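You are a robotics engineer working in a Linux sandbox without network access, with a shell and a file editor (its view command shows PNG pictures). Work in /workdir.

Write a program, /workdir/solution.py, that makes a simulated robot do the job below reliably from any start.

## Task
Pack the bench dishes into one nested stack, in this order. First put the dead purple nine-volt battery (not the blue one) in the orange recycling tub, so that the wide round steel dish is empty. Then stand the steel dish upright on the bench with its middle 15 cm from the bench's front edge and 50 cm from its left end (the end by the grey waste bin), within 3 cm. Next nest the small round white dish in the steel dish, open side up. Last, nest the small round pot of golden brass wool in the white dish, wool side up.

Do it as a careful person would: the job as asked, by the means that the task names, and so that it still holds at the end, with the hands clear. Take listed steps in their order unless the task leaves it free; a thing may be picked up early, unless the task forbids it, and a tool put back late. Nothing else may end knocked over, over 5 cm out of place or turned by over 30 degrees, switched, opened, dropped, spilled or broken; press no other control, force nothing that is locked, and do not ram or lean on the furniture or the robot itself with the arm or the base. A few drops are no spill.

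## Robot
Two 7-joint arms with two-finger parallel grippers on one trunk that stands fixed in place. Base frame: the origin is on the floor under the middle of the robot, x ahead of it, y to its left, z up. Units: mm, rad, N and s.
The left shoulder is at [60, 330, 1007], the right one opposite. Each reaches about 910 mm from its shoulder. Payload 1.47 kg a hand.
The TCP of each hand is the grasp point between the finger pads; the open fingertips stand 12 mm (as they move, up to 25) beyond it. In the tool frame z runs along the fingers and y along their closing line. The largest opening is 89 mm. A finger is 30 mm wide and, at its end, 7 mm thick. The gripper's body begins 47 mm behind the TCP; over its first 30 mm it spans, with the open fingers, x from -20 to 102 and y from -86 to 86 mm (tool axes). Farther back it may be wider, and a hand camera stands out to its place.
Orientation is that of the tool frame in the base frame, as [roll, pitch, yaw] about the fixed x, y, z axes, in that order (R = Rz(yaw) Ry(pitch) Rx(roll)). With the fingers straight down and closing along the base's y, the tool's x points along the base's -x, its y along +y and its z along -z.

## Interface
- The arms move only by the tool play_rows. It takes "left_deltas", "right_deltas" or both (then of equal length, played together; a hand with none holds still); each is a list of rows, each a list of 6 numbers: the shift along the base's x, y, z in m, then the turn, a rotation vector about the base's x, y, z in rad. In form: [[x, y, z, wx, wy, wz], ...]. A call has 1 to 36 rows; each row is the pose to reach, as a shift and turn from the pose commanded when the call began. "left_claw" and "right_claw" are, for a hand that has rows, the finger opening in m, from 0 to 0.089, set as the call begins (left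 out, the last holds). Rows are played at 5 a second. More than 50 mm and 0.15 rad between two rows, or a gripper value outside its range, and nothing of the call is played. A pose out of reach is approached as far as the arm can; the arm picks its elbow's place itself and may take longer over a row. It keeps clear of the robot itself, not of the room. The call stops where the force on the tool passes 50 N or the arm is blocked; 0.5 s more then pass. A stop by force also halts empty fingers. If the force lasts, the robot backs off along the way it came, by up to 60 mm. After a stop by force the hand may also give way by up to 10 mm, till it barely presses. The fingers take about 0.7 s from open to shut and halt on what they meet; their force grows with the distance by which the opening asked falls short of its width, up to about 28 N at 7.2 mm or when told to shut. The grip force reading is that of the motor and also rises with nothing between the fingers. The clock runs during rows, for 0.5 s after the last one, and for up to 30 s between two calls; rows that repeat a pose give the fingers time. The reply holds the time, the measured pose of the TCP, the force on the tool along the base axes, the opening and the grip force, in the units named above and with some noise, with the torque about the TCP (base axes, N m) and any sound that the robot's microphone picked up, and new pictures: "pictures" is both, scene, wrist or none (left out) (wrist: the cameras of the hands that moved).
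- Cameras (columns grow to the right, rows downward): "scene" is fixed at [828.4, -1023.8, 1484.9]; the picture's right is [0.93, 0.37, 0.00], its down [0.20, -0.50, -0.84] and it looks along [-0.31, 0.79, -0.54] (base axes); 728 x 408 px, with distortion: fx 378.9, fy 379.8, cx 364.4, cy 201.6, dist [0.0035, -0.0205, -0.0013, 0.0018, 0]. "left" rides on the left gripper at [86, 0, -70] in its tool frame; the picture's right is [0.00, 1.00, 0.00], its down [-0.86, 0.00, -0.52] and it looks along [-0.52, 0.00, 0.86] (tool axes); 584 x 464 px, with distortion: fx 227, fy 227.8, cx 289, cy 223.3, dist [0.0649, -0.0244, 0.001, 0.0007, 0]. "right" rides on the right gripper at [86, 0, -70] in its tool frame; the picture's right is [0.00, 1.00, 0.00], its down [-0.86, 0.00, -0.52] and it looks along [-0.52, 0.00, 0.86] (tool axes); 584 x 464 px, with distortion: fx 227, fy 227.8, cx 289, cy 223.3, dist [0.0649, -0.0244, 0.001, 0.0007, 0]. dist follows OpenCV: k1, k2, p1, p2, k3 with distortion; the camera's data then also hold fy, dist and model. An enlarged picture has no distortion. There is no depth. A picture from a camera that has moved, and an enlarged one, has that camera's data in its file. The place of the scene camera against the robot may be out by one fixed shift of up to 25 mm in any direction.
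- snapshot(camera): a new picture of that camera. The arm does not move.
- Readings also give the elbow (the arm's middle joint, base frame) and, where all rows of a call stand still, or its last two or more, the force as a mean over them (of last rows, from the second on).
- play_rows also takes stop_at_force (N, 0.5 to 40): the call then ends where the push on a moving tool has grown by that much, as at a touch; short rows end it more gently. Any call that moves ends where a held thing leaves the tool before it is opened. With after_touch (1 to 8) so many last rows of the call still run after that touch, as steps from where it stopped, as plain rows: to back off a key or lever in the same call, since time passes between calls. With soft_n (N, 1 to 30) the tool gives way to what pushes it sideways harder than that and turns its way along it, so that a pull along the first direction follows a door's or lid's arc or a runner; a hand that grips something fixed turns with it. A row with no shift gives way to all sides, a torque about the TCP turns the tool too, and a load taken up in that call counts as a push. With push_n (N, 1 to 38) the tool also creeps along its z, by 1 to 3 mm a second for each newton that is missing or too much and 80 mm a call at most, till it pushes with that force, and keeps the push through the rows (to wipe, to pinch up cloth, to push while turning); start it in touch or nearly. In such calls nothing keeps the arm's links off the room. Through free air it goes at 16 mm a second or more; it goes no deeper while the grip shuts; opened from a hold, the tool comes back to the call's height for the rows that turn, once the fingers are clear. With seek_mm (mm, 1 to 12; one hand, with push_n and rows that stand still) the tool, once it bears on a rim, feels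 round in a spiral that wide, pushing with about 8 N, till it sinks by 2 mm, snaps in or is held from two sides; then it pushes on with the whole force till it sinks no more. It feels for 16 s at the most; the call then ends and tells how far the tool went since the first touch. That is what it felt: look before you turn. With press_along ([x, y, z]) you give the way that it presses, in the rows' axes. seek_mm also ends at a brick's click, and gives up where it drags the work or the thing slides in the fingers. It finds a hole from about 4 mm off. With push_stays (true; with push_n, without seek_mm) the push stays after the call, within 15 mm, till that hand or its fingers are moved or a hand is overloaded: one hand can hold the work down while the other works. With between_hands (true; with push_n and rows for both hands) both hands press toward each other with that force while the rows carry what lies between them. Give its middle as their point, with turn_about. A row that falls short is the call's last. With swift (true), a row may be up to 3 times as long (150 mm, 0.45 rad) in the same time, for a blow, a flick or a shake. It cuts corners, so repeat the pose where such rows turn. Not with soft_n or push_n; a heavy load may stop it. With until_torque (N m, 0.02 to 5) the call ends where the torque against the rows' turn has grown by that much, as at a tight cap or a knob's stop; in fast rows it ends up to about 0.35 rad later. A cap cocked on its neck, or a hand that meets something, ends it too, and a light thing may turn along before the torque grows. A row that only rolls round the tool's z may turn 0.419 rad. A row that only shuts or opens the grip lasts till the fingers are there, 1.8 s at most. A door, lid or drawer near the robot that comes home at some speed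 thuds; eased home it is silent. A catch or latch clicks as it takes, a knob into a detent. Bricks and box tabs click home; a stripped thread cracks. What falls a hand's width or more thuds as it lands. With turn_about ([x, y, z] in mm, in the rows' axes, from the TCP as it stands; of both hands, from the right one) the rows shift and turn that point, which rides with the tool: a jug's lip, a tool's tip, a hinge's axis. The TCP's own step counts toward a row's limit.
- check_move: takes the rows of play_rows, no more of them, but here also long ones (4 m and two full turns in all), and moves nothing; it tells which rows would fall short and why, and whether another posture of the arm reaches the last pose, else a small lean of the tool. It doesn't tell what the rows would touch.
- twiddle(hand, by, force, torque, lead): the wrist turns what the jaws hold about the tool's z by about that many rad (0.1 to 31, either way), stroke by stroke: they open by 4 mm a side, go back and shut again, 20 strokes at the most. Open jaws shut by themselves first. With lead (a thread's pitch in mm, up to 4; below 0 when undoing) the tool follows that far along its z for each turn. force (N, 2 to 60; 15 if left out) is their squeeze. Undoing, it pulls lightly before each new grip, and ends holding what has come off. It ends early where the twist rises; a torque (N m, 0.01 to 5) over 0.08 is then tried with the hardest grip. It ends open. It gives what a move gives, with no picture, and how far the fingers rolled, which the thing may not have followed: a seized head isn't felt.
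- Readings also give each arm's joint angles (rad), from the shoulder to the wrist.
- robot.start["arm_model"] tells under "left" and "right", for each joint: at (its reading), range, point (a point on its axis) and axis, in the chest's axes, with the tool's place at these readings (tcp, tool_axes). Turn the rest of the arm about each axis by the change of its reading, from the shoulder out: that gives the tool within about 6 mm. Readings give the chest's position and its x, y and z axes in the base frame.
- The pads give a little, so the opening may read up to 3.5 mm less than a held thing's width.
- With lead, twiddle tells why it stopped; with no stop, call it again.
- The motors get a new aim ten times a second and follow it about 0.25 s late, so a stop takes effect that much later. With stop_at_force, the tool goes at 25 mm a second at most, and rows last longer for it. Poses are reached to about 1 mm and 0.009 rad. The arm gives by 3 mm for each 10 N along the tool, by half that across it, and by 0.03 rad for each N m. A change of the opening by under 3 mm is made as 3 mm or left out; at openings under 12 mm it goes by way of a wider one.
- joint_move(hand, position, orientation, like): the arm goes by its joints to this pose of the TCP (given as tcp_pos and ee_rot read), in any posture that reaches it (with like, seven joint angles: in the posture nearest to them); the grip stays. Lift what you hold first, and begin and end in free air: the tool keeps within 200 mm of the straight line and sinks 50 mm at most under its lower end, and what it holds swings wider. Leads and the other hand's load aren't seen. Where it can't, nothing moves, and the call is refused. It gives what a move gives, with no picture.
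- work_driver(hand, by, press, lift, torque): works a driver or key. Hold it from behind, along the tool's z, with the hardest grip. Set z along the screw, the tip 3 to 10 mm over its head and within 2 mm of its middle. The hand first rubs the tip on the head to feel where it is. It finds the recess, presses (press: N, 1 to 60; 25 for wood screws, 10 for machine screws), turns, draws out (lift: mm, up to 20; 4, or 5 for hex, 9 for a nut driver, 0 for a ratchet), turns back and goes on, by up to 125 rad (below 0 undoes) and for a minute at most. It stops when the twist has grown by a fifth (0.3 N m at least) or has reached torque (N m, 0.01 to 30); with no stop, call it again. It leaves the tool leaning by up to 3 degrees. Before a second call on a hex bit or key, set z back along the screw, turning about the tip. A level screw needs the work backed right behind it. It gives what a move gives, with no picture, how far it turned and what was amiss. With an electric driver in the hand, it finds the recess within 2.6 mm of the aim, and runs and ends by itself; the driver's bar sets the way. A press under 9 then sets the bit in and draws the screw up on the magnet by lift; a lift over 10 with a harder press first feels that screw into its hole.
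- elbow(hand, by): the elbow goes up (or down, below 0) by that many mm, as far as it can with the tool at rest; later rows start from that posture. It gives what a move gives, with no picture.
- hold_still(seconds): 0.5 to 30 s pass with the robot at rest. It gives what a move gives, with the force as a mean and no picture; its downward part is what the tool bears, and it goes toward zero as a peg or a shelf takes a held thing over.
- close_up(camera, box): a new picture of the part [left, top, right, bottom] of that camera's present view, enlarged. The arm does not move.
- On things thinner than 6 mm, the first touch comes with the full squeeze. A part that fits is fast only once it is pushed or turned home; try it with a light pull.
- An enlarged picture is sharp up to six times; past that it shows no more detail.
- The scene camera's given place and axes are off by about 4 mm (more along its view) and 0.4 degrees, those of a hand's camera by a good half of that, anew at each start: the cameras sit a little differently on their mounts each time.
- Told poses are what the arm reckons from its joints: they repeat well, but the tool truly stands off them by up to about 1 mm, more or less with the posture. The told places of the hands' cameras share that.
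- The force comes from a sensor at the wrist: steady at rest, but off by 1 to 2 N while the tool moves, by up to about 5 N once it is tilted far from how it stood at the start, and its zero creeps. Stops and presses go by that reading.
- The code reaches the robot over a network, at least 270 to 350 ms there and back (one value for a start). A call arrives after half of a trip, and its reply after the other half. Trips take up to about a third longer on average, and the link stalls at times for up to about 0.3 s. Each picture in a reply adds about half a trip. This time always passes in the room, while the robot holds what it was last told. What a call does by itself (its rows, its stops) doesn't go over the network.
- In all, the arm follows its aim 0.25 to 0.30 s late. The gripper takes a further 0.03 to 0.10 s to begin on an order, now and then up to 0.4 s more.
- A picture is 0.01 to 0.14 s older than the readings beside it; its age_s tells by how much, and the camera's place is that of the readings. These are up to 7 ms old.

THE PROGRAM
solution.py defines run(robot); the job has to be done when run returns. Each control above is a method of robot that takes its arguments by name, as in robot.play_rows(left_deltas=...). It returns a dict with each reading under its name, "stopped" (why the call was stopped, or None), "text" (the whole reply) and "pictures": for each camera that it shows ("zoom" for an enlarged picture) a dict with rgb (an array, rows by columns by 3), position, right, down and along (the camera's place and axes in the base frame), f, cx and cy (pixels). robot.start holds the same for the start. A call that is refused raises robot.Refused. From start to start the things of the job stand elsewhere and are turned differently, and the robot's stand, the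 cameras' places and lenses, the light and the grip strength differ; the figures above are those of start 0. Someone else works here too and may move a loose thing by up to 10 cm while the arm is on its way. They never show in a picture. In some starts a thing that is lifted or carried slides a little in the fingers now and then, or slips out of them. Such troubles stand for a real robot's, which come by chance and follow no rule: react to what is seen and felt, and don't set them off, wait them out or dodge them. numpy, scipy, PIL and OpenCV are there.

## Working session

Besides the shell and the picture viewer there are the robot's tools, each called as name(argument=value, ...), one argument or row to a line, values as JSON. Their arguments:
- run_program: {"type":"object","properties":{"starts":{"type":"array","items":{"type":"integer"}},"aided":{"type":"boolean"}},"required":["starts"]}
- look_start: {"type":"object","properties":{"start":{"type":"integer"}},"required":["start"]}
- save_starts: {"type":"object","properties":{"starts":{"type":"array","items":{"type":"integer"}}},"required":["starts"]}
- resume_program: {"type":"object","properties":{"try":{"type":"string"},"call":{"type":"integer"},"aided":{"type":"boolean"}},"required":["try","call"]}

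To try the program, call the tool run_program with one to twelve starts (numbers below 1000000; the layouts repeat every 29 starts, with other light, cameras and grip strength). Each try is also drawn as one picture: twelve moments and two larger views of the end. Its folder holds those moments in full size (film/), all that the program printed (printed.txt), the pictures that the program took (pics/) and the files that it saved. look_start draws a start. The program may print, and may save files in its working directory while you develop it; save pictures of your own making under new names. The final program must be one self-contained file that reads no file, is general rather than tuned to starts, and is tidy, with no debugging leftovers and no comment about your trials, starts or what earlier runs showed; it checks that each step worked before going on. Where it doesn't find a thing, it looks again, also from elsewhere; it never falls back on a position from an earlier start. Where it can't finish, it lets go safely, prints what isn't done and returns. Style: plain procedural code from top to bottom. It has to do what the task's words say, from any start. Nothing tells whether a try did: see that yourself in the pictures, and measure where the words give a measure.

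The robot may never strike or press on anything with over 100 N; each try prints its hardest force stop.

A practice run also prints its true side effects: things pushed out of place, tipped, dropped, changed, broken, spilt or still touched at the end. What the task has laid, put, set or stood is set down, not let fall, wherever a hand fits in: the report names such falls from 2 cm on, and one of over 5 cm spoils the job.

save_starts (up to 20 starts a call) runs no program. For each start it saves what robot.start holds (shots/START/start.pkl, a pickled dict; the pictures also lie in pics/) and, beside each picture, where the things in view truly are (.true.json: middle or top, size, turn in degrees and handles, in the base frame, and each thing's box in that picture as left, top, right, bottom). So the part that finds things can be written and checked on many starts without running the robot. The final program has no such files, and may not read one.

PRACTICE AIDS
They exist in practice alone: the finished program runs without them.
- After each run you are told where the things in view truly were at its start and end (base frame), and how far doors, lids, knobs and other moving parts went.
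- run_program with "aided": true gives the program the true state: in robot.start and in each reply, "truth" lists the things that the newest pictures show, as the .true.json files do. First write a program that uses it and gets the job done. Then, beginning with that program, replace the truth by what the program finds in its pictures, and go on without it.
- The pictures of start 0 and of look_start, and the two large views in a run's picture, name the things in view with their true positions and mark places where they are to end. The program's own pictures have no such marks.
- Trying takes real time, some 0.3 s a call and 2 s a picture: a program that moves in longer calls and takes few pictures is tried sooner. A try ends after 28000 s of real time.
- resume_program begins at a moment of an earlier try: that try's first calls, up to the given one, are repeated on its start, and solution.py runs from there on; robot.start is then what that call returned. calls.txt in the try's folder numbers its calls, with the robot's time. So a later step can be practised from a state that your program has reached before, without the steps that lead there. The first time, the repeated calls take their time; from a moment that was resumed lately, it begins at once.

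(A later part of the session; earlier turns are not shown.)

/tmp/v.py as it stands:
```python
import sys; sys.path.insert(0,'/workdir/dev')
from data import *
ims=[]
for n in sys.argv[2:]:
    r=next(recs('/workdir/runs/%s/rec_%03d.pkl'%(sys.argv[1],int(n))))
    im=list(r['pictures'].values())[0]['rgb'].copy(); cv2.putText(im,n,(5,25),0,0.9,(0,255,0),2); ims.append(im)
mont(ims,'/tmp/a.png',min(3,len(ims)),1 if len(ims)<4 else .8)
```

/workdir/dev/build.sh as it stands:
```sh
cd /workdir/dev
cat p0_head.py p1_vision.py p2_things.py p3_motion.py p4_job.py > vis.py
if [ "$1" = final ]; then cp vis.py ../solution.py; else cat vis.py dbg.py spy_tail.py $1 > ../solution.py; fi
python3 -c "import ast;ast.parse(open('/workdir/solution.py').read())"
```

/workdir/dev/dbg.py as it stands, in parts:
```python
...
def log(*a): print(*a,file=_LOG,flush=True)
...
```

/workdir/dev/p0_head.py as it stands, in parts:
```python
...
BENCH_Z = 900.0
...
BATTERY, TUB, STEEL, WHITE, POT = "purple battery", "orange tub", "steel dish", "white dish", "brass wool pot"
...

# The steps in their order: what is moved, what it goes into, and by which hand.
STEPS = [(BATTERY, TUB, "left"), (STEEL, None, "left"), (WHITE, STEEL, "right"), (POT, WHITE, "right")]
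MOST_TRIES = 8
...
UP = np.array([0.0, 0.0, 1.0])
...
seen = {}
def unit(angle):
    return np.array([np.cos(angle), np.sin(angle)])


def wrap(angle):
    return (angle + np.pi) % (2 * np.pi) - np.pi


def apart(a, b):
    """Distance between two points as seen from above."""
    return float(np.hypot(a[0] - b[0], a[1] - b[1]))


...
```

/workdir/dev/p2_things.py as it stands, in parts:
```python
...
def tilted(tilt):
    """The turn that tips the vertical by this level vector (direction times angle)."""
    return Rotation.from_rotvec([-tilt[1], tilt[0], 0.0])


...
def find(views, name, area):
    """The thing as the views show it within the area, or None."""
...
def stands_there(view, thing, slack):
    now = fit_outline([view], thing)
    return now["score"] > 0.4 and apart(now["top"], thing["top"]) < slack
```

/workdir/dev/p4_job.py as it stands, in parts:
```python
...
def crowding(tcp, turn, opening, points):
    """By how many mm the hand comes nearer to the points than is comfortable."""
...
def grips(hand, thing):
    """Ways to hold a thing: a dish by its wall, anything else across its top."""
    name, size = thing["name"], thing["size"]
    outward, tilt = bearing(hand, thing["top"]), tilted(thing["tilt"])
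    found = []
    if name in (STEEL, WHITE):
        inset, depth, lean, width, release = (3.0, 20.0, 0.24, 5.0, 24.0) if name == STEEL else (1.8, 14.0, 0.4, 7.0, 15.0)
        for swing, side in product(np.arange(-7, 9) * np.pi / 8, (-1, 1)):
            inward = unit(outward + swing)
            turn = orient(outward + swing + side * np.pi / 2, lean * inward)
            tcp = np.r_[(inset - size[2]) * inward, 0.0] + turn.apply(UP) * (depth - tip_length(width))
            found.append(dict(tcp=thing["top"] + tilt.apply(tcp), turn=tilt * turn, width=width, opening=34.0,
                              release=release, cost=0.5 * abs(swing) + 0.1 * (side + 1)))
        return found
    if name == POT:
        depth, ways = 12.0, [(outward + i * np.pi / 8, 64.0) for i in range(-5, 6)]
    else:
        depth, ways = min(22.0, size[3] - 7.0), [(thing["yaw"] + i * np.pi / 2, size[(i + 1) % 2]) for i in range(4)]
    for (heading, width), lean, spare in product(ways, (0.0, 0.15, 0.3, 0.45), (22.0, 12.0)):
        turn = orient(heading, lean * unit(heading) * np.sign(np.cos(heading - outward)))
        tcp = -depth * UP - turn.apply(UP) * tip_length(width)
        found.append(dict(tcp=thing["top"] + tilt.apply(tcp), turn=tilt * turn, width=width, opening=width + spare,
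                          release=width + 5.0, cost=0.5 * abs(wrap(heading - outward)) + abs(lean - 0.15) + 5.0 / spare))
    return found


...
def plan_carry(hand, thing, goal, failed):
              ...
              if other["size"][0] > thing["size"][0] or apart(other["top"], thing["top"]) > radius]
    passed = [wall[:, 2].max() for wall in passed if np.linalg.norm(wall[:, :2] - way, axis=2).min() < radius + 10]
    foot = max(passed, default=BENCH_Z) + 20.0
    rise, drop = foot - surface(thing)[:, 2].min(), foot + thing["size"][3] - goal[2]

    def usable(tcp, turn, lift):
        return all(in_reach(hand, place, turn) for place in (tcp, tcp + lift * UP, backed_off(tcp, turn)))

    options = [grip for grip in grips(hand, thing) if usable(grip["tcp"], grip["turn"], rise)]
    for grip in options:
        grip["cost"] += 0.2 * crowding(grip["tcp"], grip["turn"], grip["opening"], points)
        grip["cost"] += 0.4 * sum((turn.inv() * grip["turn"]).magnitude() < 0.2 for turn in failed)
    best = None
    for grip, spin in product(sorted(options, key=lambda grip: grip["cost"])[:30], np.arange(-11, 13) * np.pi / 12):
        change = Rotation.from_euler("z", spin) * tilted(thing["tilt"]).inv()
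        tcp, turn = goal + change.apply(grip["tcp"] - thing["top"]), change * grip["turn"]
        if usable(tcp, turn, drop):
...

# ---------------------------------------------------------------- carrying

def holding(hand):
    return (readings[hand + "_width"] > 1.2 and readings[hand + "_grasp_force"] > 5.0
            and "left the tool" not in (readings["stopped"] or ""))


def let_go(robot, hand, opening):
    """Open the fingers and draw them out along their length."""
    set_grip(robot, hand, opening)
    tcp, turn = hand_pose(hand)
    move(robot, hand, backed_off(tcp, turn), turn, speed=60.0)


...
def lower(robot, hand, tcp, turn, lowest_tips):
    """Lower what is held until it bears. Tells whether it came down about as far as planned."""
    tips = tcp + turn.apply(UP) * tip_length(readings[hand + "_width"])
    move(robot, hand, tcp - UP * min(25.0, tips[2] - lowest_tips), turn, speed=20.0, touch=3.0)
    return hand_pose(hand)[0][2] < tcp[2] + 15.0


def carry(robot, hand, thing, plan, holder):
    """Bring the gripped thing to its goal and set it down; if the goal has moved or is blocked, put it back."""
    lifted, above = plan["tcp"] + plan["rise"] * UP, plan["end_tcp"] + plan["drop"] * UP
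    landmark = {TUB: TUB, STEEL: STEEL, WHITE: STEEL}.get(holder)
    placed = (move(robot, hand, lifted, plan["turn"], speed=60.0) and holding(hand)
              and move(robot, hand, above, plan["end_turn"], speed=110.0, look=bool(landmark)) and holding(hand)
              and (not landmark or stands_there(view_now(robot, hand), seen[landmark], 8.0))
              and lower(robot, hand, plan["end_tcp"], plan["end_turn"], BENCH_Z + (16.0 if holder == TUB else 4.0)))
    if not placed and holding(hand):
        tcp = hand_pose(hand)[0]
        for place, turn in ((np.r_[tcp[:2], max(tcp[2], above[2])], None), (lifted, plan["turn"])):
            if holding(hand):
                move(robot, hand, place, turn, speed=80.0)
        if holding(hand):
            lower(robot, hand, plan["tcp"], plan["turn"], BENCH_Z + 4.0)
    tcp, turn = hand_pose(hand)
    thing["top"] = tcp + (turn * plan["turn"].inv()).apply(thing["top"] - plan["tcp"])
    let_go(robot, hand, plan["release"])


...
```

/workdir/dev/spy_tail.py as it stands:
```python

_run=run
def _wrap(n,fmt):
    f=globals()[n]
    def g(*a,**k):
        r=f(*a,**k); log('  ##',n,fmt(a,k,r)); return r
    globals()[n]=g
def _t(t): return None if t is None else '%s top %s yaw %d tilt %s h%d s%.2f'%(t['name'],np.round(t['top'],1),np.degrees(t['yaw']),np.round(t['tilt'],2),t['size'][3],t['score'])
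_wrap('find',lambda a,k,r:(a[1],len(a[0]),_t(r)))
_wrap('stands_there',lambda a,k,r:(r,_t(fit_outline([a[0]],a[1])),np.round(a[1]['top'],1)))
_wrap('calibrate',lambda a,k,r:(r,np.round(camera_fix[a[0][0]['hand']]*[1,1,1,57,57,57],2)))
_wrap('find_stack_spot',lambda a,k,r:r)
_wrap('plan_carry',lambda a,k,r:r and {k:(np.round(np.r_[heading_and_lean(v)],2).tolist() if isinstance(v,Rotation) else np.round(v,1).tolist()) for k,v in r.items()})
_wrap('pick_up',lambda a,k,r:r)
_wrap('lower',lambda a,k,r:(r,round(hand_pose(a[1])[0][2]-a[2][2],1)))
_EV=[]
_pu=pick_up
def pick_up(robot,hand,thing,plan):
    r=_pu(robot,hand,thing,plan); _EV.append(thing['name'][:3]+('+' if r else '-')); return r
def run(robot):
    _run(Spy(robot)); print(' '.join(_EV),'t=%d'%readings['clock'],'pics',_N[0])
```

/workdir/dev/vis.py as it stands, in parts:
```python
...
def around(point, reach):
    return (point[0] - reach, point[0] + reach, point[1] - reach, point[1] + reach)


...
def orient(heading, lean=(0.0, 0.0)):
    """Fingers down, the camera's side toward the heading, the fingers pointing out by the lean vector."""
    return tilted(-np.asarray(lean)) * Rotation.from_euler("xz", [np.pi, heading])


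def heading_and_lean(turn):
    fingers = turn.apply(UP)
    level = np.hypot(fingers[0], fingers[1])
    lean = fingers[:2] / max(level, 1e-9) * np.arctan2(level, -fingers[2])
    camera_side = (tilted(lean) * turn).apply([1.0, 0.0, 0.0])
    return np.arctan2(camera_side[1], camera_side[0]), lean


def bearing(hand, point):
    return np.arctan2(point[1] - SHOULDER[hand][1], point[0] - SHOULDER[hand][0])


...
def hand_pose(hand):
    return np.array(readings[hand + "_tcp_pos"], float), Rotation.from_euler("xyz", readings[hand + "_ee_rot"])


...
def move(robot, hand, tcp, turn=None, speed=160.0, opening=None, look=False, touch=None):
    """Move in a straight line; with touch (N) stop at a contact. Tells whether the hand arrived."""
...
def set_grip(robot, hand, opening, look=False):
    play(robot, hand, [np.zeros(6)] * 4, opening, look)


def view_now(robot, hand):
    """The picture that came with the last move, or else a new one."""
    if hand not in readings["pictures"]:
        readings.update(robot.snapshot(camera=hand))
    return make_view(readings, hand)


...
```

```bash
cd /workdir; grep -A24 "plan_carry.*'width': 5.0" runs/009_start7/log.txt | cut -c1-200; grep -A18 "plan_carry.*'width': 7.0" runs/009_start1/log.txt | cut -c1-200 | tail -13;  grep -A18 "plan_carry.*'width': 64.0" runs/009_start24/log.txt | cut -c1-200 | tail -13; python3 /tmp/v.py 009_start20 15 14
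```

```text
  ## plan_carry {'tcp': [568.5, 224.6, 945.7], 'turn': [-1.77, 0.24, -0.05], 'width': 5.0, 'opening': 34.0, 'release': 24.0, 'cost': 0.1, 'rise': 19.8, 'drop': 20.0, 'end_tcp': [572.8, 36.7, 945.5], '
t102.8 left n15 at [556.9, 228.0, 995.8] F [-0.1, -0.3, 0.5] w 33.5 g 0.0 j7 -1.593  pic 20
  ## stands_there (True, 'steel dish top [640.  210.4 941.4] yaw 5 tilt [-0.  0.] h41 s0.97', array([639.6, 209.9, 941.4]))
t106.3 left n12 at [568.0, 223.7, 946.2] F [0.0, -0.3, 0.4] w 33.5 g 0.1 j7 -1.566  
t108.3 left n4 at [568.9, 224.2, 948.2] F [0.9, -0.2, 3.4] w 6.6 g 21.7 j7 -1.567  pic 21
        true parts dish [639.0, 210.0, 922.0] -91.0 1
  ## stands_there (True, 'steel dish top [640.8 210.6 941.4] yaw 13 tilt [-0.  0.] h41 s0.89', array([639.6, 209.9, 941.4]))
  ## pick_up True
t110.3 left n4 at [567.6, 225.0, 962.2] F [-0.7, -0.4, -2.0] w 5.9 g 22.0 j7 -1.566  
        true parts dish [636.0, 211.0, 927.0] -91.0 8
t113.4 left n11 at [572.8, 36.2, 967.1] F [-0.5, -0.2, -2.4] w 5.9 g 21.8 j7 -1.089  
        true parts dish [642.0, 22.0, 934.0] -91.0 7
t115.0 left n11 at [572.4, 37.0, 958.8] F [-0.3, -0.6, -2.0] w 5.9 g 21.5 j7 -1.084 stopped in row 4 (left hand): the force on the tool changed by as much 
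        true parts dish [641.0, 23.0, 926.0] -91.0 6
  ## lower (np.True_, np.float64(13.3))
t116.9 left n4 at [573.0, 35.9, 958.9] F [0.1, -0.2, 0.9] w 24.2 g 0.0 j7 -1.082  
        true parts dish [639.0, 23.0, 921.0] -91.0 0
t119.0 left n6 at [563.6, 38.0, 996.2] F [-0.1, 0.0, 0.3] w 24.2 g 0.0 j7 -1.107  
t122.4 left n13 at [631.8, 130.6, 1042.6] F [-0.1, -0.4, 0.4] w 24.2 g 0.1 j7 -0.157  pic 22
t124.9 left n7 at [546.7, -28.9, 1043.6] F [-0.3, 0.0, 0.9] w 24.2 g 0.0 j7 0.243  pic 23
  ## find ('steel dish', 2, 'steel dish top [638.5  22.8 941.3] yaw -9 tilt [-0.  0.] h41 s0.87')
t128.2 left n11 at [548.5, 286.4, 1176.9] F [-0.3, -0.4, 0.6] w 24.2 g 0.1 j7 -0.009  
t131.8 right n13 at [538.7, 68.4, 1042.2] F [-0.6, 0.1, 0.2] w 88.9 g 0.1 j7 0.168  pic 24
t134.2 right n7 at [633.5, -86.9, 1043.1] F [-0.5, 0.3, 0.4] w 88.9 g 0.0 j7 -0.237  pic 25
  ## find ('steel dish', 2, 'steel dish top [638.4  21.6 941.2] yaw -8 tilt [0. 0.] h41 s0.77')
  ## stands_there (True, 'white dish top [ 578.9 -182.9  929.7] yaw -26 tilt [-0. -0.] h30 s0.98', array([ 581.4, -187. ,  929.7]))
  ## pick_up True
t173.2 right n8 at [531.7, -201.3, 1000.9] F [0.3, 0.3, -1.9] w 7.2 g 28.0 j7 1.644  
        true oil dish [580.0, -187.0, 977.0] -167.0 0
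t176.0 right n10 at [591.8, -39.3, 1000.3] F [-0.1, 0.0, -2.1] w 6.8 g 27.9 j7 1.904  pic 35
        true oil dish [642.0, -23.0, 971.0] -168.0 1
  ## stands_there (True, 'steel dish top [641.  -25.  941.2] yaw -11 tilt [-0. -0.] h41 s0.66', array([641.7, -25.9, 941.2]))
t179.6 right n19 at [591.3, -39.7, 959.3] F [-0.5, -0.1, -0.5] w 6.8 g 27.8 j7 1.925 stopped in row 13 (right hand): the force on the tool changed by as mu 
        true oil dish [641.0, -23.0, 930.0] -168.0 0
  ## lower (np.True_, np.float64(5.2))
t181.5 right n4 at [591.3, -39.8, 959.2] F [-0.4, 0.0, -0.7] w 15.2 g 0.0 j7 1.923  
t183.6 right n6 at [576.7, -43.9, 994.8] F [0.1, 0.1, -1.1] w 15.2 g 0.1 j7 1.925  
t187.8 right n17 at [545.3, 25.1, 1042.8] F [-0.3, 0.1, -0.8] w 15.2 g 0.0 j7 0.218  pic 36
  ## stands_there (True, 'brass wool pot top [ 596.8 -504.2  926.3] yaw -5 tilt [-0.  0.] h26 s1.00', array([ 597.8, -504.3,  926.3]))
  ## pick_up True
t217.9 right n8 at [597.5, -504.6, 998.0] F [0.1, -0.1, -2.0] w 63.2 g 27.8 j7 -0.049  
        true brass wool pot [599.0, -504.0, 976.0] 135.0 0
t223.2 right n22 at [587.9, -78.7, 998.0] F [0.0, -0.1, -2.0] w 63.2 g 27.7 j7 0.764  pic 45
        true brass wool pot [588.0, -78.0, 970.0] 136.0 0
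  ## stands_there (True, 'steel dish top [589.3 -77.7 941.2] yaw 0 tilt [-0. -0.] h41 s0.79', array([591. , -78.4, 941.2]))
t226.4 right n18 at [588.0, -78.5, 962.5] F [0.3, 0.0, -1.5] w 63.2 g 27.9 j7 0.773 stopped in row 11 (right hand): the force on the tool changed by as mu 
        true brass wool pot [588.0, -78.0, 934.0] 135.0 0
  ## lower (np.True_, np.float64(7.2))
t228.3 right n4 at [587.1, -78.7, 962.7] F [0.4, 0.3, -0.3] w 68.7 g 0.1 j7 0.773  
        true oil dish [588.0, -78.0, 930.0] -120.0 0
        true brass wool pot [588.0, -78.0, 934.0] 135.0 0
```

View /tmp/a.png

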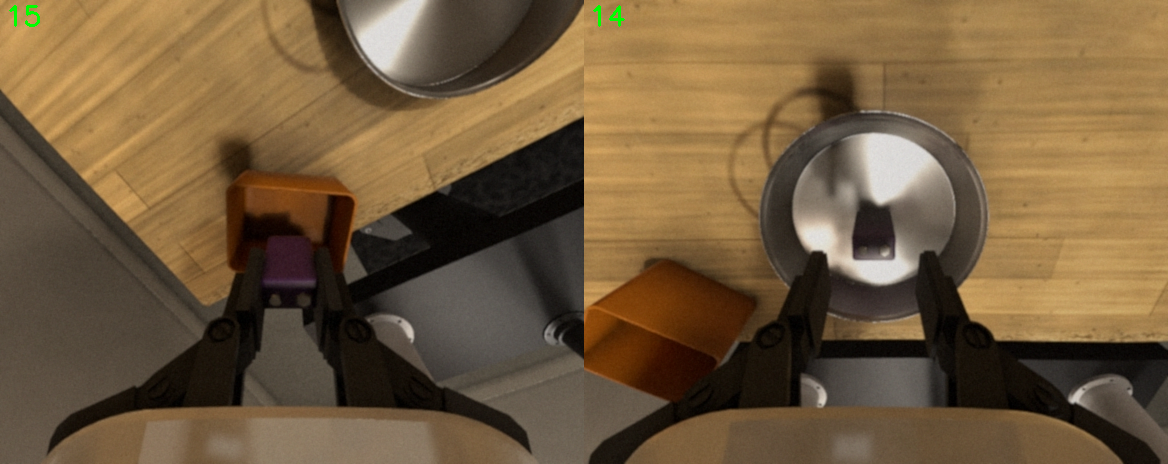

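```bash
cd /workdir/dev; python3 - <<'E'
s=open('p2_things.py').read()
s+='''def has_moved(view, thing):
    """Whether the view shows the thing at another place than where it was seen."""
    if stands_there(view, thing, 14.0):
        return False
    now = find([view], thing["name"], around(thing["top"], 160.0))
    return now is not None and apart(now["top"], thing["top"]) > 14.0


'''
open('p2_things.py','w').write(s)
s=open('p4_job.py').read()
s=s.replace('''        inset, depth, lean, width, release = (3.0, 20.0, 0.24, 5.0, 24.0) if name == STEEL else (1.8, 14.0, 0.4, 7.0, 15.0)
''','''        inset, depth, lean, sag, width, release = WALL_GRIP[name]
''')
s=s.replace('''            found.append(dict(tcp=thing["top"] + tilt.apply(tcp), turn=tilt * turn, width=width, opening=34.0,
                              release=release, cost=0.5 * abs(swing) + 0.1 * (side + 1)))
''','''            found.append(dict(tcp=tcp, turn=turn, held_turn=tilted(-sag * inward) * turn, width=width, opening=34.0,
                              release=release, cost=0.5 * abs(swing) + 0.1 * (side + 1)))
''')
s=s.replace('''        found.append(dict(tcp=thing["top"] + tilt.apply(tcp), turn=tilt * turn, width=width, opening=width + spare,
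''','''        found.append(dict(tcp=tcp, turn=turn, held_turn=turn, width=width, opening=width + spare,
''')
s=s.replace('''    """Ways to hold a thing: a dish by its wall, anything else across its top."""
    name, size = thing["name"], thing["size"]
    outward, tilt = bearing(hand, thing["top"]), tilted(thing["tilt"])
''','''    """Ways to hold a thing that stands level, from the middle of its top: a dish by its wall, others across."""
    name, size, outward = thing["name"], thing["size"], bearing(hand, thing["top"])
''')
a=s.index('    options = [grip for grip in grips'); b=s.index('# ---------------------------------------------------------------- carrying')
s=s[:a]+'''    tilt, options, best = tilted(thing["tilt"]), [], None
    for grip in grips(hand, thing):
        tcp, turn = thing["top"] + tilt.apply(grip["tcp"]), tilt * grip["turn"]
        if usable(tcp, turn, rise):
            repeats = sum((other.inv() * turn).magnitude() < 0.2 for other in failed)
            options.append((grip["cost"] + 0.2 * crowding(tcp, turn, grip["opening"], points) + 0.4 * repeats, grip, tcp, turn))
    options.sort(key=lambda option: option[0])
    for (cost, grip, tcp, turn), spin in product(options[:30], np.arange(-11, 13) * np.pi / 12):
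        spun = Rotation.from_euler("z", spin)
        end_tcp, end_turn = goal + spun.apply(grip["tcp"]), spun * grip["held_turn"]
        if usable(end_tcp, end_turn, drop):
            cost += (0.2 * crowding(end_tcp, end_turn, grip["release"], points) + 0.25 * abs(spin)
                     + 0.1 * abs(wrap(heading_and_lean(end_turn)[0] - bearing(hand, goal))))
            if best is None or cost < best["cost"]:
                best = dict(grip, cost=cost, tcp=tcp, turn=turn, rise=rise, drop=drop, end_tcp=end_tcp, end_turn=end_turn,
                            held_turn=tilt * grip["held_turn"])
    return best


'''+s[b:]
s=s.replace('''(move(robot, hand, lifted, plan["turn"], speed=60.0) and''','''(move(robot, hand, lifted, plan["held_turn"], speed=60.0) and''')
s=s.replace('''(not landmark or stands_there(view_now(robot, hand), seen[landmark], 8.0))''','''not (landmark and has_moved(view_now(robot, hand), seen[landmark]))''')
s=s.replace('''(lifted, plan["turn"])):''','''(lifted, plan["held_turn"])):''').replace('''lower(robot, hand, plan["tcp"], plan["turn"], BENCH_Z + 4.0)''','''lower(robot, hand, plan["tcp"], plan["held_turn"], BENCH_Z + 4.0)''')
s=s.replace('''(turn * plan["turn"].inv())''','''(turn * plan["held_turn"].inv())''').replace("tcp[2] + 15.0","tcp[2] + 18.0")
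open('p4_job.py','w').write(s)
s=open('p0_head.py').read()
s=s.replace('''
# The steps in their order''','''# A dish is held by its wall: how far inside the rim, how deep, how far the fingers lean in, how far
# the dish sags once it hangs, the wall's thickness and the opening that lets it go.
WALL_GRIP = {STEEL: (3.0, 20.0, 0.3, 0.11, 5.0, 24.0), WHITE: (1.8, 14.0, 0.4, 0.0, 7.0, 15.0)}

# The steps in their order''')
open('p0_head.py','w').write(s)
s=open('spy_tail.py').read()
s=s.replace("_wrap('calibrate'","_wrap('has_moved',lambda a,k,r:r)\n_wrap('calibrate'")
open('spy_tail.py','w').write(s)
E
cat > stage1.py <<'E'
# staging of awkward states: the first carry of each thing is let go at a bad place
_carry=carry; _done=set()
def carry(robot,hand,thing,plan,holder):
    n=thing['name']; mode=int(abs(robot.start['truth'][0]['centre'][0]+robot.start['right_tcp_pos'][0]*10))%3 if False else MODE(robot)
    if n in _done or n==STEEL: return _carry(robot,hand,thing,plan,holder)
    _done.add(n); log('STAGE',n,mode)
    lifted, above = plan["tcp"] + plan["rise"] * UP, plan["end_tcp"] + plan["drop"] * UP
    move(robot,hand,lifted,plan['held_turn'],speed=60.)
    if not holding(hand): return let_go(robot,hand,plan['release'])
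    if n==BATTERY:
        h,l=heading_and_lean(plan['turn']); t=orient(h,0.95*unit(h))
        p={0:plan['tcp']+[-5,8,6],1:plan['tcp']+[-20,-125,-8],2:plan['tcp']+[0,-25,8]}[mode]
        move(robot,hand,np.r_[p[:2],1040],t); move(robot,hand,np.r_[p[:2],985 if mode!=1 else 945],t,touch=3.)
        set_grip(robot,hand,60); move(robot,hand,hand_pose(hand)[0]+60*UP)
        thing['top']=np.r_[p[:2],930]; return
    off={WHITE:{0:(10,-42),1:(-35,-20),2:(0,-85)},POT:{0:(5,-26),1:(-10,-48),2:(10,-80)}}[n][mode]
    p=above+np.r_[off,0]
    move(robot,hand,p,plan['end_turn']); move(robot,hand,p-12*UP,touch=3.)
    set_grip(robot,hand,plan['opening']); move(robot,hand,hand_pose(hand)[0]+50*UP,speed=60.)
    thing['top']=thing['top']+p-plan['tcp']
def MODE(robot): return {540:0,590:1,640:2}[int([t for t in robot.start['truth'] if t['name']=='parts dish'][0]['centre'][0])]
E
sh build.sh stage1.py; python3 /tmp/t.py >/dev/null 2>&1
```

```text
(no output)
```

run_program(
  starts=[20,16,7],
  aided=true,
)

```text
start 20: the program ran to its end; ended at 280 s after 96 calls; force stops 0; side effects: none; picture: runs/010_start20/film.png
truly, at the start (base frame, mm): nine volt battery middle [540.0, 160.0, 938.0], turned -90.0 degrees; battery recycling tub middle [450.0, 326.0, 930.0], turned -126.0 degrees; parts dish middle [540.0, 160.0, 921.0], turned -90.0 degrees; bare bench front top [540.0, -120.0, 900.0], turned -90.0 degrees; oil dish middle [512.0, -202.0, 916.0], turned -141.0 degrees; brass wool pot middle [456.0, -422.0, 913.0], turned -52.0 degrees; nine volt battery middle [710.0, 35.0, 924.0], turned -90.0 degrees
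truly, at the end (base frame, mm): battery recycling tub middle [450.0, 326.0, 930.0], turned -126.0 degrees; parts dish middle [549.0, -31.0, 921.0], turned -91.0 degrees; bare bench front top [540.0, -120.0, 900.0], turned -90.0 degrees; oil dish middle [548.0, -32.0, 930.0], turned -122.0 degrees; brass wool pot middle [547.0, -32.0, 934.0], turned -50.0 degrees; solder spool middle [720.0, -330.0, 917.0], turned -150.0 degrees; grimy bridge cover middle [725.0, 200.0, 908.0], turned -78.0 degrees; wiring block middle [730.0, -235.0, 916.0], turned -90.0 degrees; spare pickup middle [730.0, 100.0, 908.0], turned -82.0 degrees; grimy knob middle [800.0, 170.0, 910.0], turned -90.0 degrees; black probe lead middle [755.0, -152.0, 903.0]; nine volt battery middle [710.0, 35.0, 924.0], turned -90.0 degrees; iron cord middle [755.0, -529.0, 906.0]; soldering iron middle [919.0, -418.0, 943.0], turned -90.0 degrees; red probe lead middle [753.0, -55.0, 903.0]
truly, parts that move: cleaner start button slides from 0 (shut) to 3 (open) mm: -0 at the start, -0 to -0 on the way, -0 at the end; ultrasonic cleaner lid turns from 0 (shut) to 98 (open) degrees: -0 at the start, -0 to -0 on the way, -0 at the end; heat dial turns from 0 (shut) to 240 (open) degrees: 0 at the start, 0 to 0 on the way, 0 at the end; soldering station switch turns from -22 (shut) to 22 (open) degrees: -22 at the start, -22 to -22 on the way, -22 at the end; meter dial turns from 0 (shut) to 100 (open) degrees: 0 at the start, 0 to 0 on the way, 0 at the end
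Done: the battery is in the tub, and the three dishes stand nested on their spot.
pur+ pur+ ste+ whi+ whi+ bra+ t=279 pics 55

start 16: the program ran to its end; ended at 259 s after 84 calls; force stops 0; side effects: none; picture: runs/010_start16/film.png
truly, at the start (base frame, mm): nine volt battery middle [590.0, 160.0, 938.0], turned -90.0 degrees; battery recycling tub middle [671.0, 336.0, 930.0], turned 67.0 degrees; parts dish middle [590.0, 160.0, 921.0], turned -90.0 degrees; bare bench front top [590.0, -120.0, 900.0], turned -90.0 degrees; oil dish middle [544.0, -316.0, 916.0], turned 74.0 degrees; brass wool pot middle [587.0, -536.0, 913.0], turned 153.0 degrees
truly, at the end (base frame, mm): nine volt battery middle [669.0, 337.0, 913.0], turned -111.0 degrees; battery recycling tub middle [671.0, 336.0, 930.0], turned 67.0 degrees; parts dish middle [598.0, -28.0, 921.0], turned -90.0 degrees; bare bench front top [590.0, -120.0, 900.0], turned -90.0 degrees; oil dish middle [562.0, -46.0, 947.0], turned 86.0 degrees; brass wool pot middle [587.0, -536.0, 913.0], turned 153.0 degrees; solder spool middle [770.0, -330.0, 917.0], turned -150.0 degrees; grimy bridge cover middle [775.0, 200.0, 908.0], turned -78.0 degrees; wiring block middle [780.0, -235.0, 916.0], turned -90.0 degrees; spare pickup middle [780.0, 100.0, 908.0], turned -82.0 degrees; rusty screw middle [851.0, 265.0, 903.0], turned -90.0 degrees; black probe lead middle [805.0, -152.0, 903.0]; nine volt battery middle [760.0, 35.0, 924.0], turned -90.0 degrees; rusty screw middle [860.0, 253.0, 903.0], turned -70.0 degrees; grimy knob middle [850.0, 170.0, 910.0], turned -90.0 degrees; iron cord middle [805.0, -529.0, 906.0]
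truly, parts that move: cleaner start button slides from 0 (shut) to 3 (open) mm: -0 at the start, -0 to -0 on the way, -0 at the end; heat dial turns from 0 (shut) to 240 (open) degrees: 0 at the start, 0 to 0 on the way, 0 at the end; soldering station switch turns from -22 (shut) to 22 (open) degrees: -22 at the start, -22 to -22 on the way, -22 at the end; meter dial turns from 0 (shut) to 100 (open) degrees: 0 at the start, 0 to 0 on the way, 0 at the end
Stopped because the white dish wasn't found. Not done:
- the white dish in the steel dish
- the brass wool pot in the white dish
pur+ pur+ ste+ whi+ t=259 pics 54

start 7: the program ran to its end; ended at 420 s after 139 calls; force stops 0; side effects: brass wool tipped; picture: runs/010_start7/film.png
truly, at the start (base frame, mm): nine volt battery middle [640.0, 210.0, 938.0], turned -90.0 degrees; battery recycling tub middle [765.0, 425.0, 930.0], turned 120.0 degrees; parts dish middle [640.0, 210.0, 921.0], turned -90.0 degrees; bare bench front top [640.0, -70.0, 900.0], turned -90.0 degrees; oil dish middle [613.0, -173.0, 916.0], turned -95.0 degrees; brass wool pot middle [656.0, -378.0, 913.0], turned 125.0 degrees
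truly, at the end (base frame, mm): nine volt battery middle [764.0, 425.0, 913.0], turned -55.0 degrees; battery recycling tub middle [765.0, 425.0, 930.0], turned 120.0 degrees; parts dish middle [647.0, 22.0, 921.0], turned -91.0 degrees; bare bench front top [640.0, -70.0, 900.0], turned -90.0 degrees; oil dish middle [647.0, 22.0, 930.0], turned -137.0 degrees; brass wool pot middle [674.0, -135.0, 913.0], turned -64.0 degrees; grimy bridge cover middle [825.0, 250.0, 908.0], turned -78.0 degrees; solder spool middle [820.0, -280.0, 917.0], turned -150.0 degrees; spare pickup middle [830.0, 150.0, 908.0], turned -82.0 degrees; wiring block middle [830.0, -185.0, 916.0], turned -90.0 degrees; nine volt battery middle [810.0, 85.0, 924.0], turned -90.0 degrees; iron cord middle [855.0, -479.0, 906.0]; rusty screw middle [901.0, 315.0, 903.0], turned -90.0 degrees; grimy knob middle [900.0, 220.0, 910.0], turned -90.0 degrees
truly, parts that move: cleaner start button slides from 0 (shut) to 3 (open) mm: -0 at the start, -0 to -0 on the way, -0 at the end; heat dial turns from 0 (shut) to 240 (open) degrees: 0 at the start, 0 to 0 on the way, 0 at the end; soldering station switch turns from -22 (shut) to 22 (open) degrees: -22 at the start, -22 to -22 on the way, -22 at the end; ultrasonic cleaner lid turns from 0 (shut) to 98 (open) degrees: -0 at the start, -0 to -0 on the way, -0 at the end; meter dial turns from 0 (shut) to 100 (open) degrees: 0 at the start, 0 to 0 on the way, 0 at the end
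Stopped because the brass wool pot wasn't found. Not done:
- the brass wool pot in the white dish
pur+ pur+ ste+ whi+ whi- whi- whi- whi- whi- whi+ bra+ t=420 pics 98
```

```bash
cd /workdir; for s in 20 16 7; do echo == $s; grep -v "^t" runs/010_start$s/log.txt | sed -n '/STAGE/,$p' | grep -v "find ('orange\|find ('steel\|has_moved" | sed -E "s/## plan_carry \{'tcp': (\[[^]]*\]), 'turn': (\[[^]]*\]).*'cost': ([0-9.]+).*/plan \1 \2 \3/; s/, array.*//; s/ +/ /g" | cut -c1-130 | uniq | awk '/STAGE purple/{p=1} /STAGE white/{p=1} /pick_up True/{if(p&&!w){p=0}} /STAGE white/{w=1} p' | head -48; done
```

```text
== 20
STAGE purple battery 0
 true nine volt battery [541.0, 160.0, 1003.0] -90.0 0
 true nine volt battery [550.0, 167.0, 1027.0] -90.0 46
 true nine volt battery [551.0, 167.0, 973.0] -90.0 46
 true nine volt battery [522.0, 194.0, 927.0] 155.0 90
 ## find ('purple battery', 2, 'purple battery top [522.7 193.6 939.5] yaw 13 tilt [-0. -0.] h26 s0.92')
 plan [522.7, 193.6, 945.5] [0.24, 0.0, 0.0] 2.2
 ## stands_there (True, 'purple battery top [524. 194.5 939.6] yaw 13 tilt [0. 0.] h26 s0.88'
 true nine volt battery [522.0, 193.0, 927.0] -99.0 90
STAGE white dish 0
 true oil dish [509.0, -202.0, 977.0] -140.0 0
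 true oil dish [557.0, -72.0, 977.0] -140.0 0
 true oil dish [556.0, -72.0, 965.0] -140.0 0
 true oil dish [550.0, -61.0, 943.0] -124.0 23
 ## find ('white dish', 2, None)
 ## find ('white dish', 2, 'white dish top [548.6 -55.6 956.6] yaw -7 tilt [-0.02 0.4 ] h30 s0.63')
 plan [516.3, -89.4, 981.1] [-0.61, 0.26, -0.08] 1.0
 ## stands_there (True, 'white dish top [548. -55. 956.6] yaw 0 tilt [-0.02 0.4 ] h30 s0.97'
 true parts dish [549.0, -30.0, 921.0] -90.0 1
 true oil dish [549.0, -62.0, 943.0] -125.0 23
 ## stands_there (True, 'white dish top [546.6 -55.3 956.6] yaw 4 tilt [-0.02 0.4 ] h30 s0.98'
 ## pick_up True
 true parts dish [549.0, -31.0, 921.0] -91.0 0
 true oil dish [549.0, -65.0, 989.0] -125.0 23
 true oil dish [547.0, -31.0, 975.0] -123.0 0
 ## stands_there (True, 'steel dish top [547.2 -29.9 941.2] yaw 1 tilt [ 0. -0.] h41 s0.63'
 true oil dish [548.0, -31.0, 930.0] -123.0 0
 ## lower (np.True_, np.float64(0.7))
 ## find ('white dish', 2, 'white dish top [546.6 -31.2 944.3] yaw 7 tilt [0. 0.] h30 s0.95')
 ## find ('white dish', 2, 'white dish top [546.6 -31.3 944.1] yaw -9 tilt [0. 0.] h30 s0.94')
 ## find ('brass wool pot', 2, 'brass wool pot top [ 455.1 -421.7 926.1] yaw -23 tilt [0. 0.] h26 s0.94')
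 plan [455.1, -421.7, 934.1] [-0.23, -0.0, -0.0] 1.8
 ## stands_there (True, 'brass wool pot top [ 455.1 -422.1 926.1] yaw -12 tilt [0. 0.] h26 s1.00'
 true brass wool pot [456.0, -423.0, 913.0] -52.0 0
 ## stands_there (True, 'brass wool pot top [ 455.5 -422.2 926.1] yaw -35 tilt [0. 0.] h26 s0.95'
 ## pick_up True
STAGE brass wool pot 0
 true brass wool pot [456.0, -422.0, 976.0] -53.0 0
 true brass wool pot [553.0, -57.0, 976.0] -53.0 1
 true brass wool pot [554.0, -59.0, 964.0] -53.0 1
 true oil dish [548.0, -32.0, 930.0] -122.0 0
 true brass wool pot [547.0, -32.0, 934.0] -50.0 0
 ## find ('white dish', 2, 'white dish top [546.6 -31.9 944. ] yaw 9 tilt [ 0. -0.] h30 s0.94')
 ## find ('brass wool pot', 2, 'brass wool pot top [545.6 -31.7 946.8] yaw 20 tilt [-0. 0.] h26 s1.00')
== 16
STAGE purple battery 1
 true nine volt battery [591.0, 160.0, 1005.0] -90.0 0
 true nine volt battery [586.0, 35.0, 1028.0] -90.0 46
 true nine volt battery [586.0, 36.0, 932.0] -90.0 46
 true nine volt battery [575.0, 42.0, 909.0] -95.0 90
 ## find ('purple battery', 2, 'purple battery top [577. 42.8 918.9] yaw 174 tilt [-0. -0.] h17 s0.89')
 plan [577.0, 42.8, 933.8] [-0.1, 0.0, 0.0] 2.0
 ## stands_there (True, 'purple battery top [577.9 42.8 919.1] yaw 174 tilt [ 0. -0.] h17 s0.76'
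 true nine volt battery [575.0, 43.0, 909.0] -96.0 90
STAGE white dish 1
 true oil dish [542.0, -316.0, 975.0] 74.0 0
 true oil dish [562.0, -47.0, 975.0] 74.0 0
 true oil dish [562.0, -48.0, 964.0] 74.0 0
 true oil dish [562.0, -46.0, 948.0] 85.0 27
 true oil dish [562.0, -46.0, 947.0] 86.0 32
 ## find ('white dish', 2, None)
 ## find ('white dish', 2, 'white dish top [568.5 -42.8 959.4] yaw 34 tilt [0.49 0.23] h30 s0.63')
 ## find ('white dish', 2, None)
== 7
STAGE purple battery 2
 true nine volt battery [640.0, 209.0, 1005.0] -91.0 0
 true nine volt battery [651.0, 184.0, 1028.0] -90.0 37
 true nine volt battery [652.0, 185.0, 973.0] -90.0 37
 true nine volt battery [628.0, 185.0, 923.0] -90.0 90
 ## find ('purple battery', 2, 'purple battery top [629.7 184.4 930.9] yaw 0 tilt [-0. -0.] h17 s0.95')
 plan [622.3, 184.5, 944.7] [-0.01, 0.3, -0.0] 3.2
 ## stands_there (True, 'purple battery top [630.1 184.4 930.9] yaw 0 tilt [-0. -0.] h17 s1.00'
 true nine volt battery [629.0, 184.0, 923.0] -91.0 90
STAGE white dish 2
 true oil dish [610.0, -174.0, 976.0] -96.0 1
 true oil dish [646.0, -63.0, 976.0] -96.0 1
 true oil dish [646.0, -64.0, 964.0] -96.0 1
 true oil dish [630.0, -85.0, 935.0] -143.0 38
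 ## find ('white dish', 2, 'white dish top [640.1 20.1 958. ] yaw 10 tilt [-0. 0.] h30 s0.62')
 ## find ('white dish', 2, 'white dish top [660.2 15. 957.7] yaw 11 tilt [ 0. -0.] h30 s0.59')
 plan [615.2, -10.9, 967.6] [-1.05, 0.35, 0.2] 0.8
 ## stands_there (np.False_, 'white dish top [657.1 10.4 957.7] yaw 2 tilt [ 0. -0.] h30 s0.31'
 ## pick_up False
 ## find ('white dish', 2, None)
 ## find ('white dish', 2, 'white dish top [632.7 24. 957.9] yaw 11 tilt [-0. 0.] h30 s0.57')
 plan [641.0, -27.2, 967.8] [0.16, -0.06, 0.39] 1.8
 true oil dish [624.0, -88.0, 931.0] -138.0 27
 ## stands_there (np.False_, 'white dish top [637.2 17.1 957.9] yaw 12 tilt [-0. 0.] h30 s0.13'
 ## pick_up False
 ## find ('white dish', 2, 'white dish top [638.3 35.5 957.8] yaw -12 tilt [-0. 0.] h30 s0.56')
 plan [626.8, -15.1, 967.7] [-0.22, 0.09, 0.39] 1.0
 ## stands_there (np.False_, 'white dish top [637.8 31.2 957.8] yaw -10 tilt [-0. 0.] h30 s0.11'
 ## pick_up False
 ## find ('white dish', 2, 'white dish top [638.2 35.9 957.9] yaw 10 tilt [-0. 0.] h30 s0.56')
 plan [626.8, -14.7, 967.7] [-0.22, 0.09, 0.39] 1.4
 ## stands_there (np.False_, 'white dish top [638.6 31.2 957.8] yaw 23 tilt [-0. 0.] h30 s0.15'
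 ## pick_up False
 ## find ('white dish', 2, 'white dish top [657.2 5.4 957.9] yaw -12 tilt [ 0. -0.] h30 s0.56')
 plan [607.2, 19.5, 967.7] [1.3, 0.38, -0.11] 1.3
 ## stands_there (np.False_, 'white dish top [653.6 2.4 957.8] yaw -11 tilt [ 0. -0.] h30 s0.17'
 ## pick_up False
 ## find ('white dish', 2, None)
 ## find ('white dish', 2, 'white dish top [619.4 -96.7 941.9] yaw -20 tilt [-0.18 -0.4 ] h30 s0.61')
 ## find ('white dish', 2, 'white dish top [620. -94.6 944.6] yaw -14 tilt [-0.21 -0.4 ] h30 s0.85')
 plan [572.0, -115.0, 936.2] [-1.23, 0.59, 0.53] 0.9
 ## stands_there (True, 'white dish top [618.6 -97. 944.6] yaw -8 tilt [-0.21 -0.4 ] h30 s0.78'
 true oil dish [623.0, -88.0, 931.0] -139.0 27
 ## stands_there (True, 'white dish top [615.8 -98.8 944.6] yaw -10 tilt [-0.21 -0.4 ] h30 s0.98'
 ## pick_up True
 true parts dish [647.0, 22.0, 921.0] -91.0 0
 true oil dish [622.0, -87.0, 987.0] -139.0 26
 true oil dish [646.0, 22.0, 974.0] -137.0 1
```

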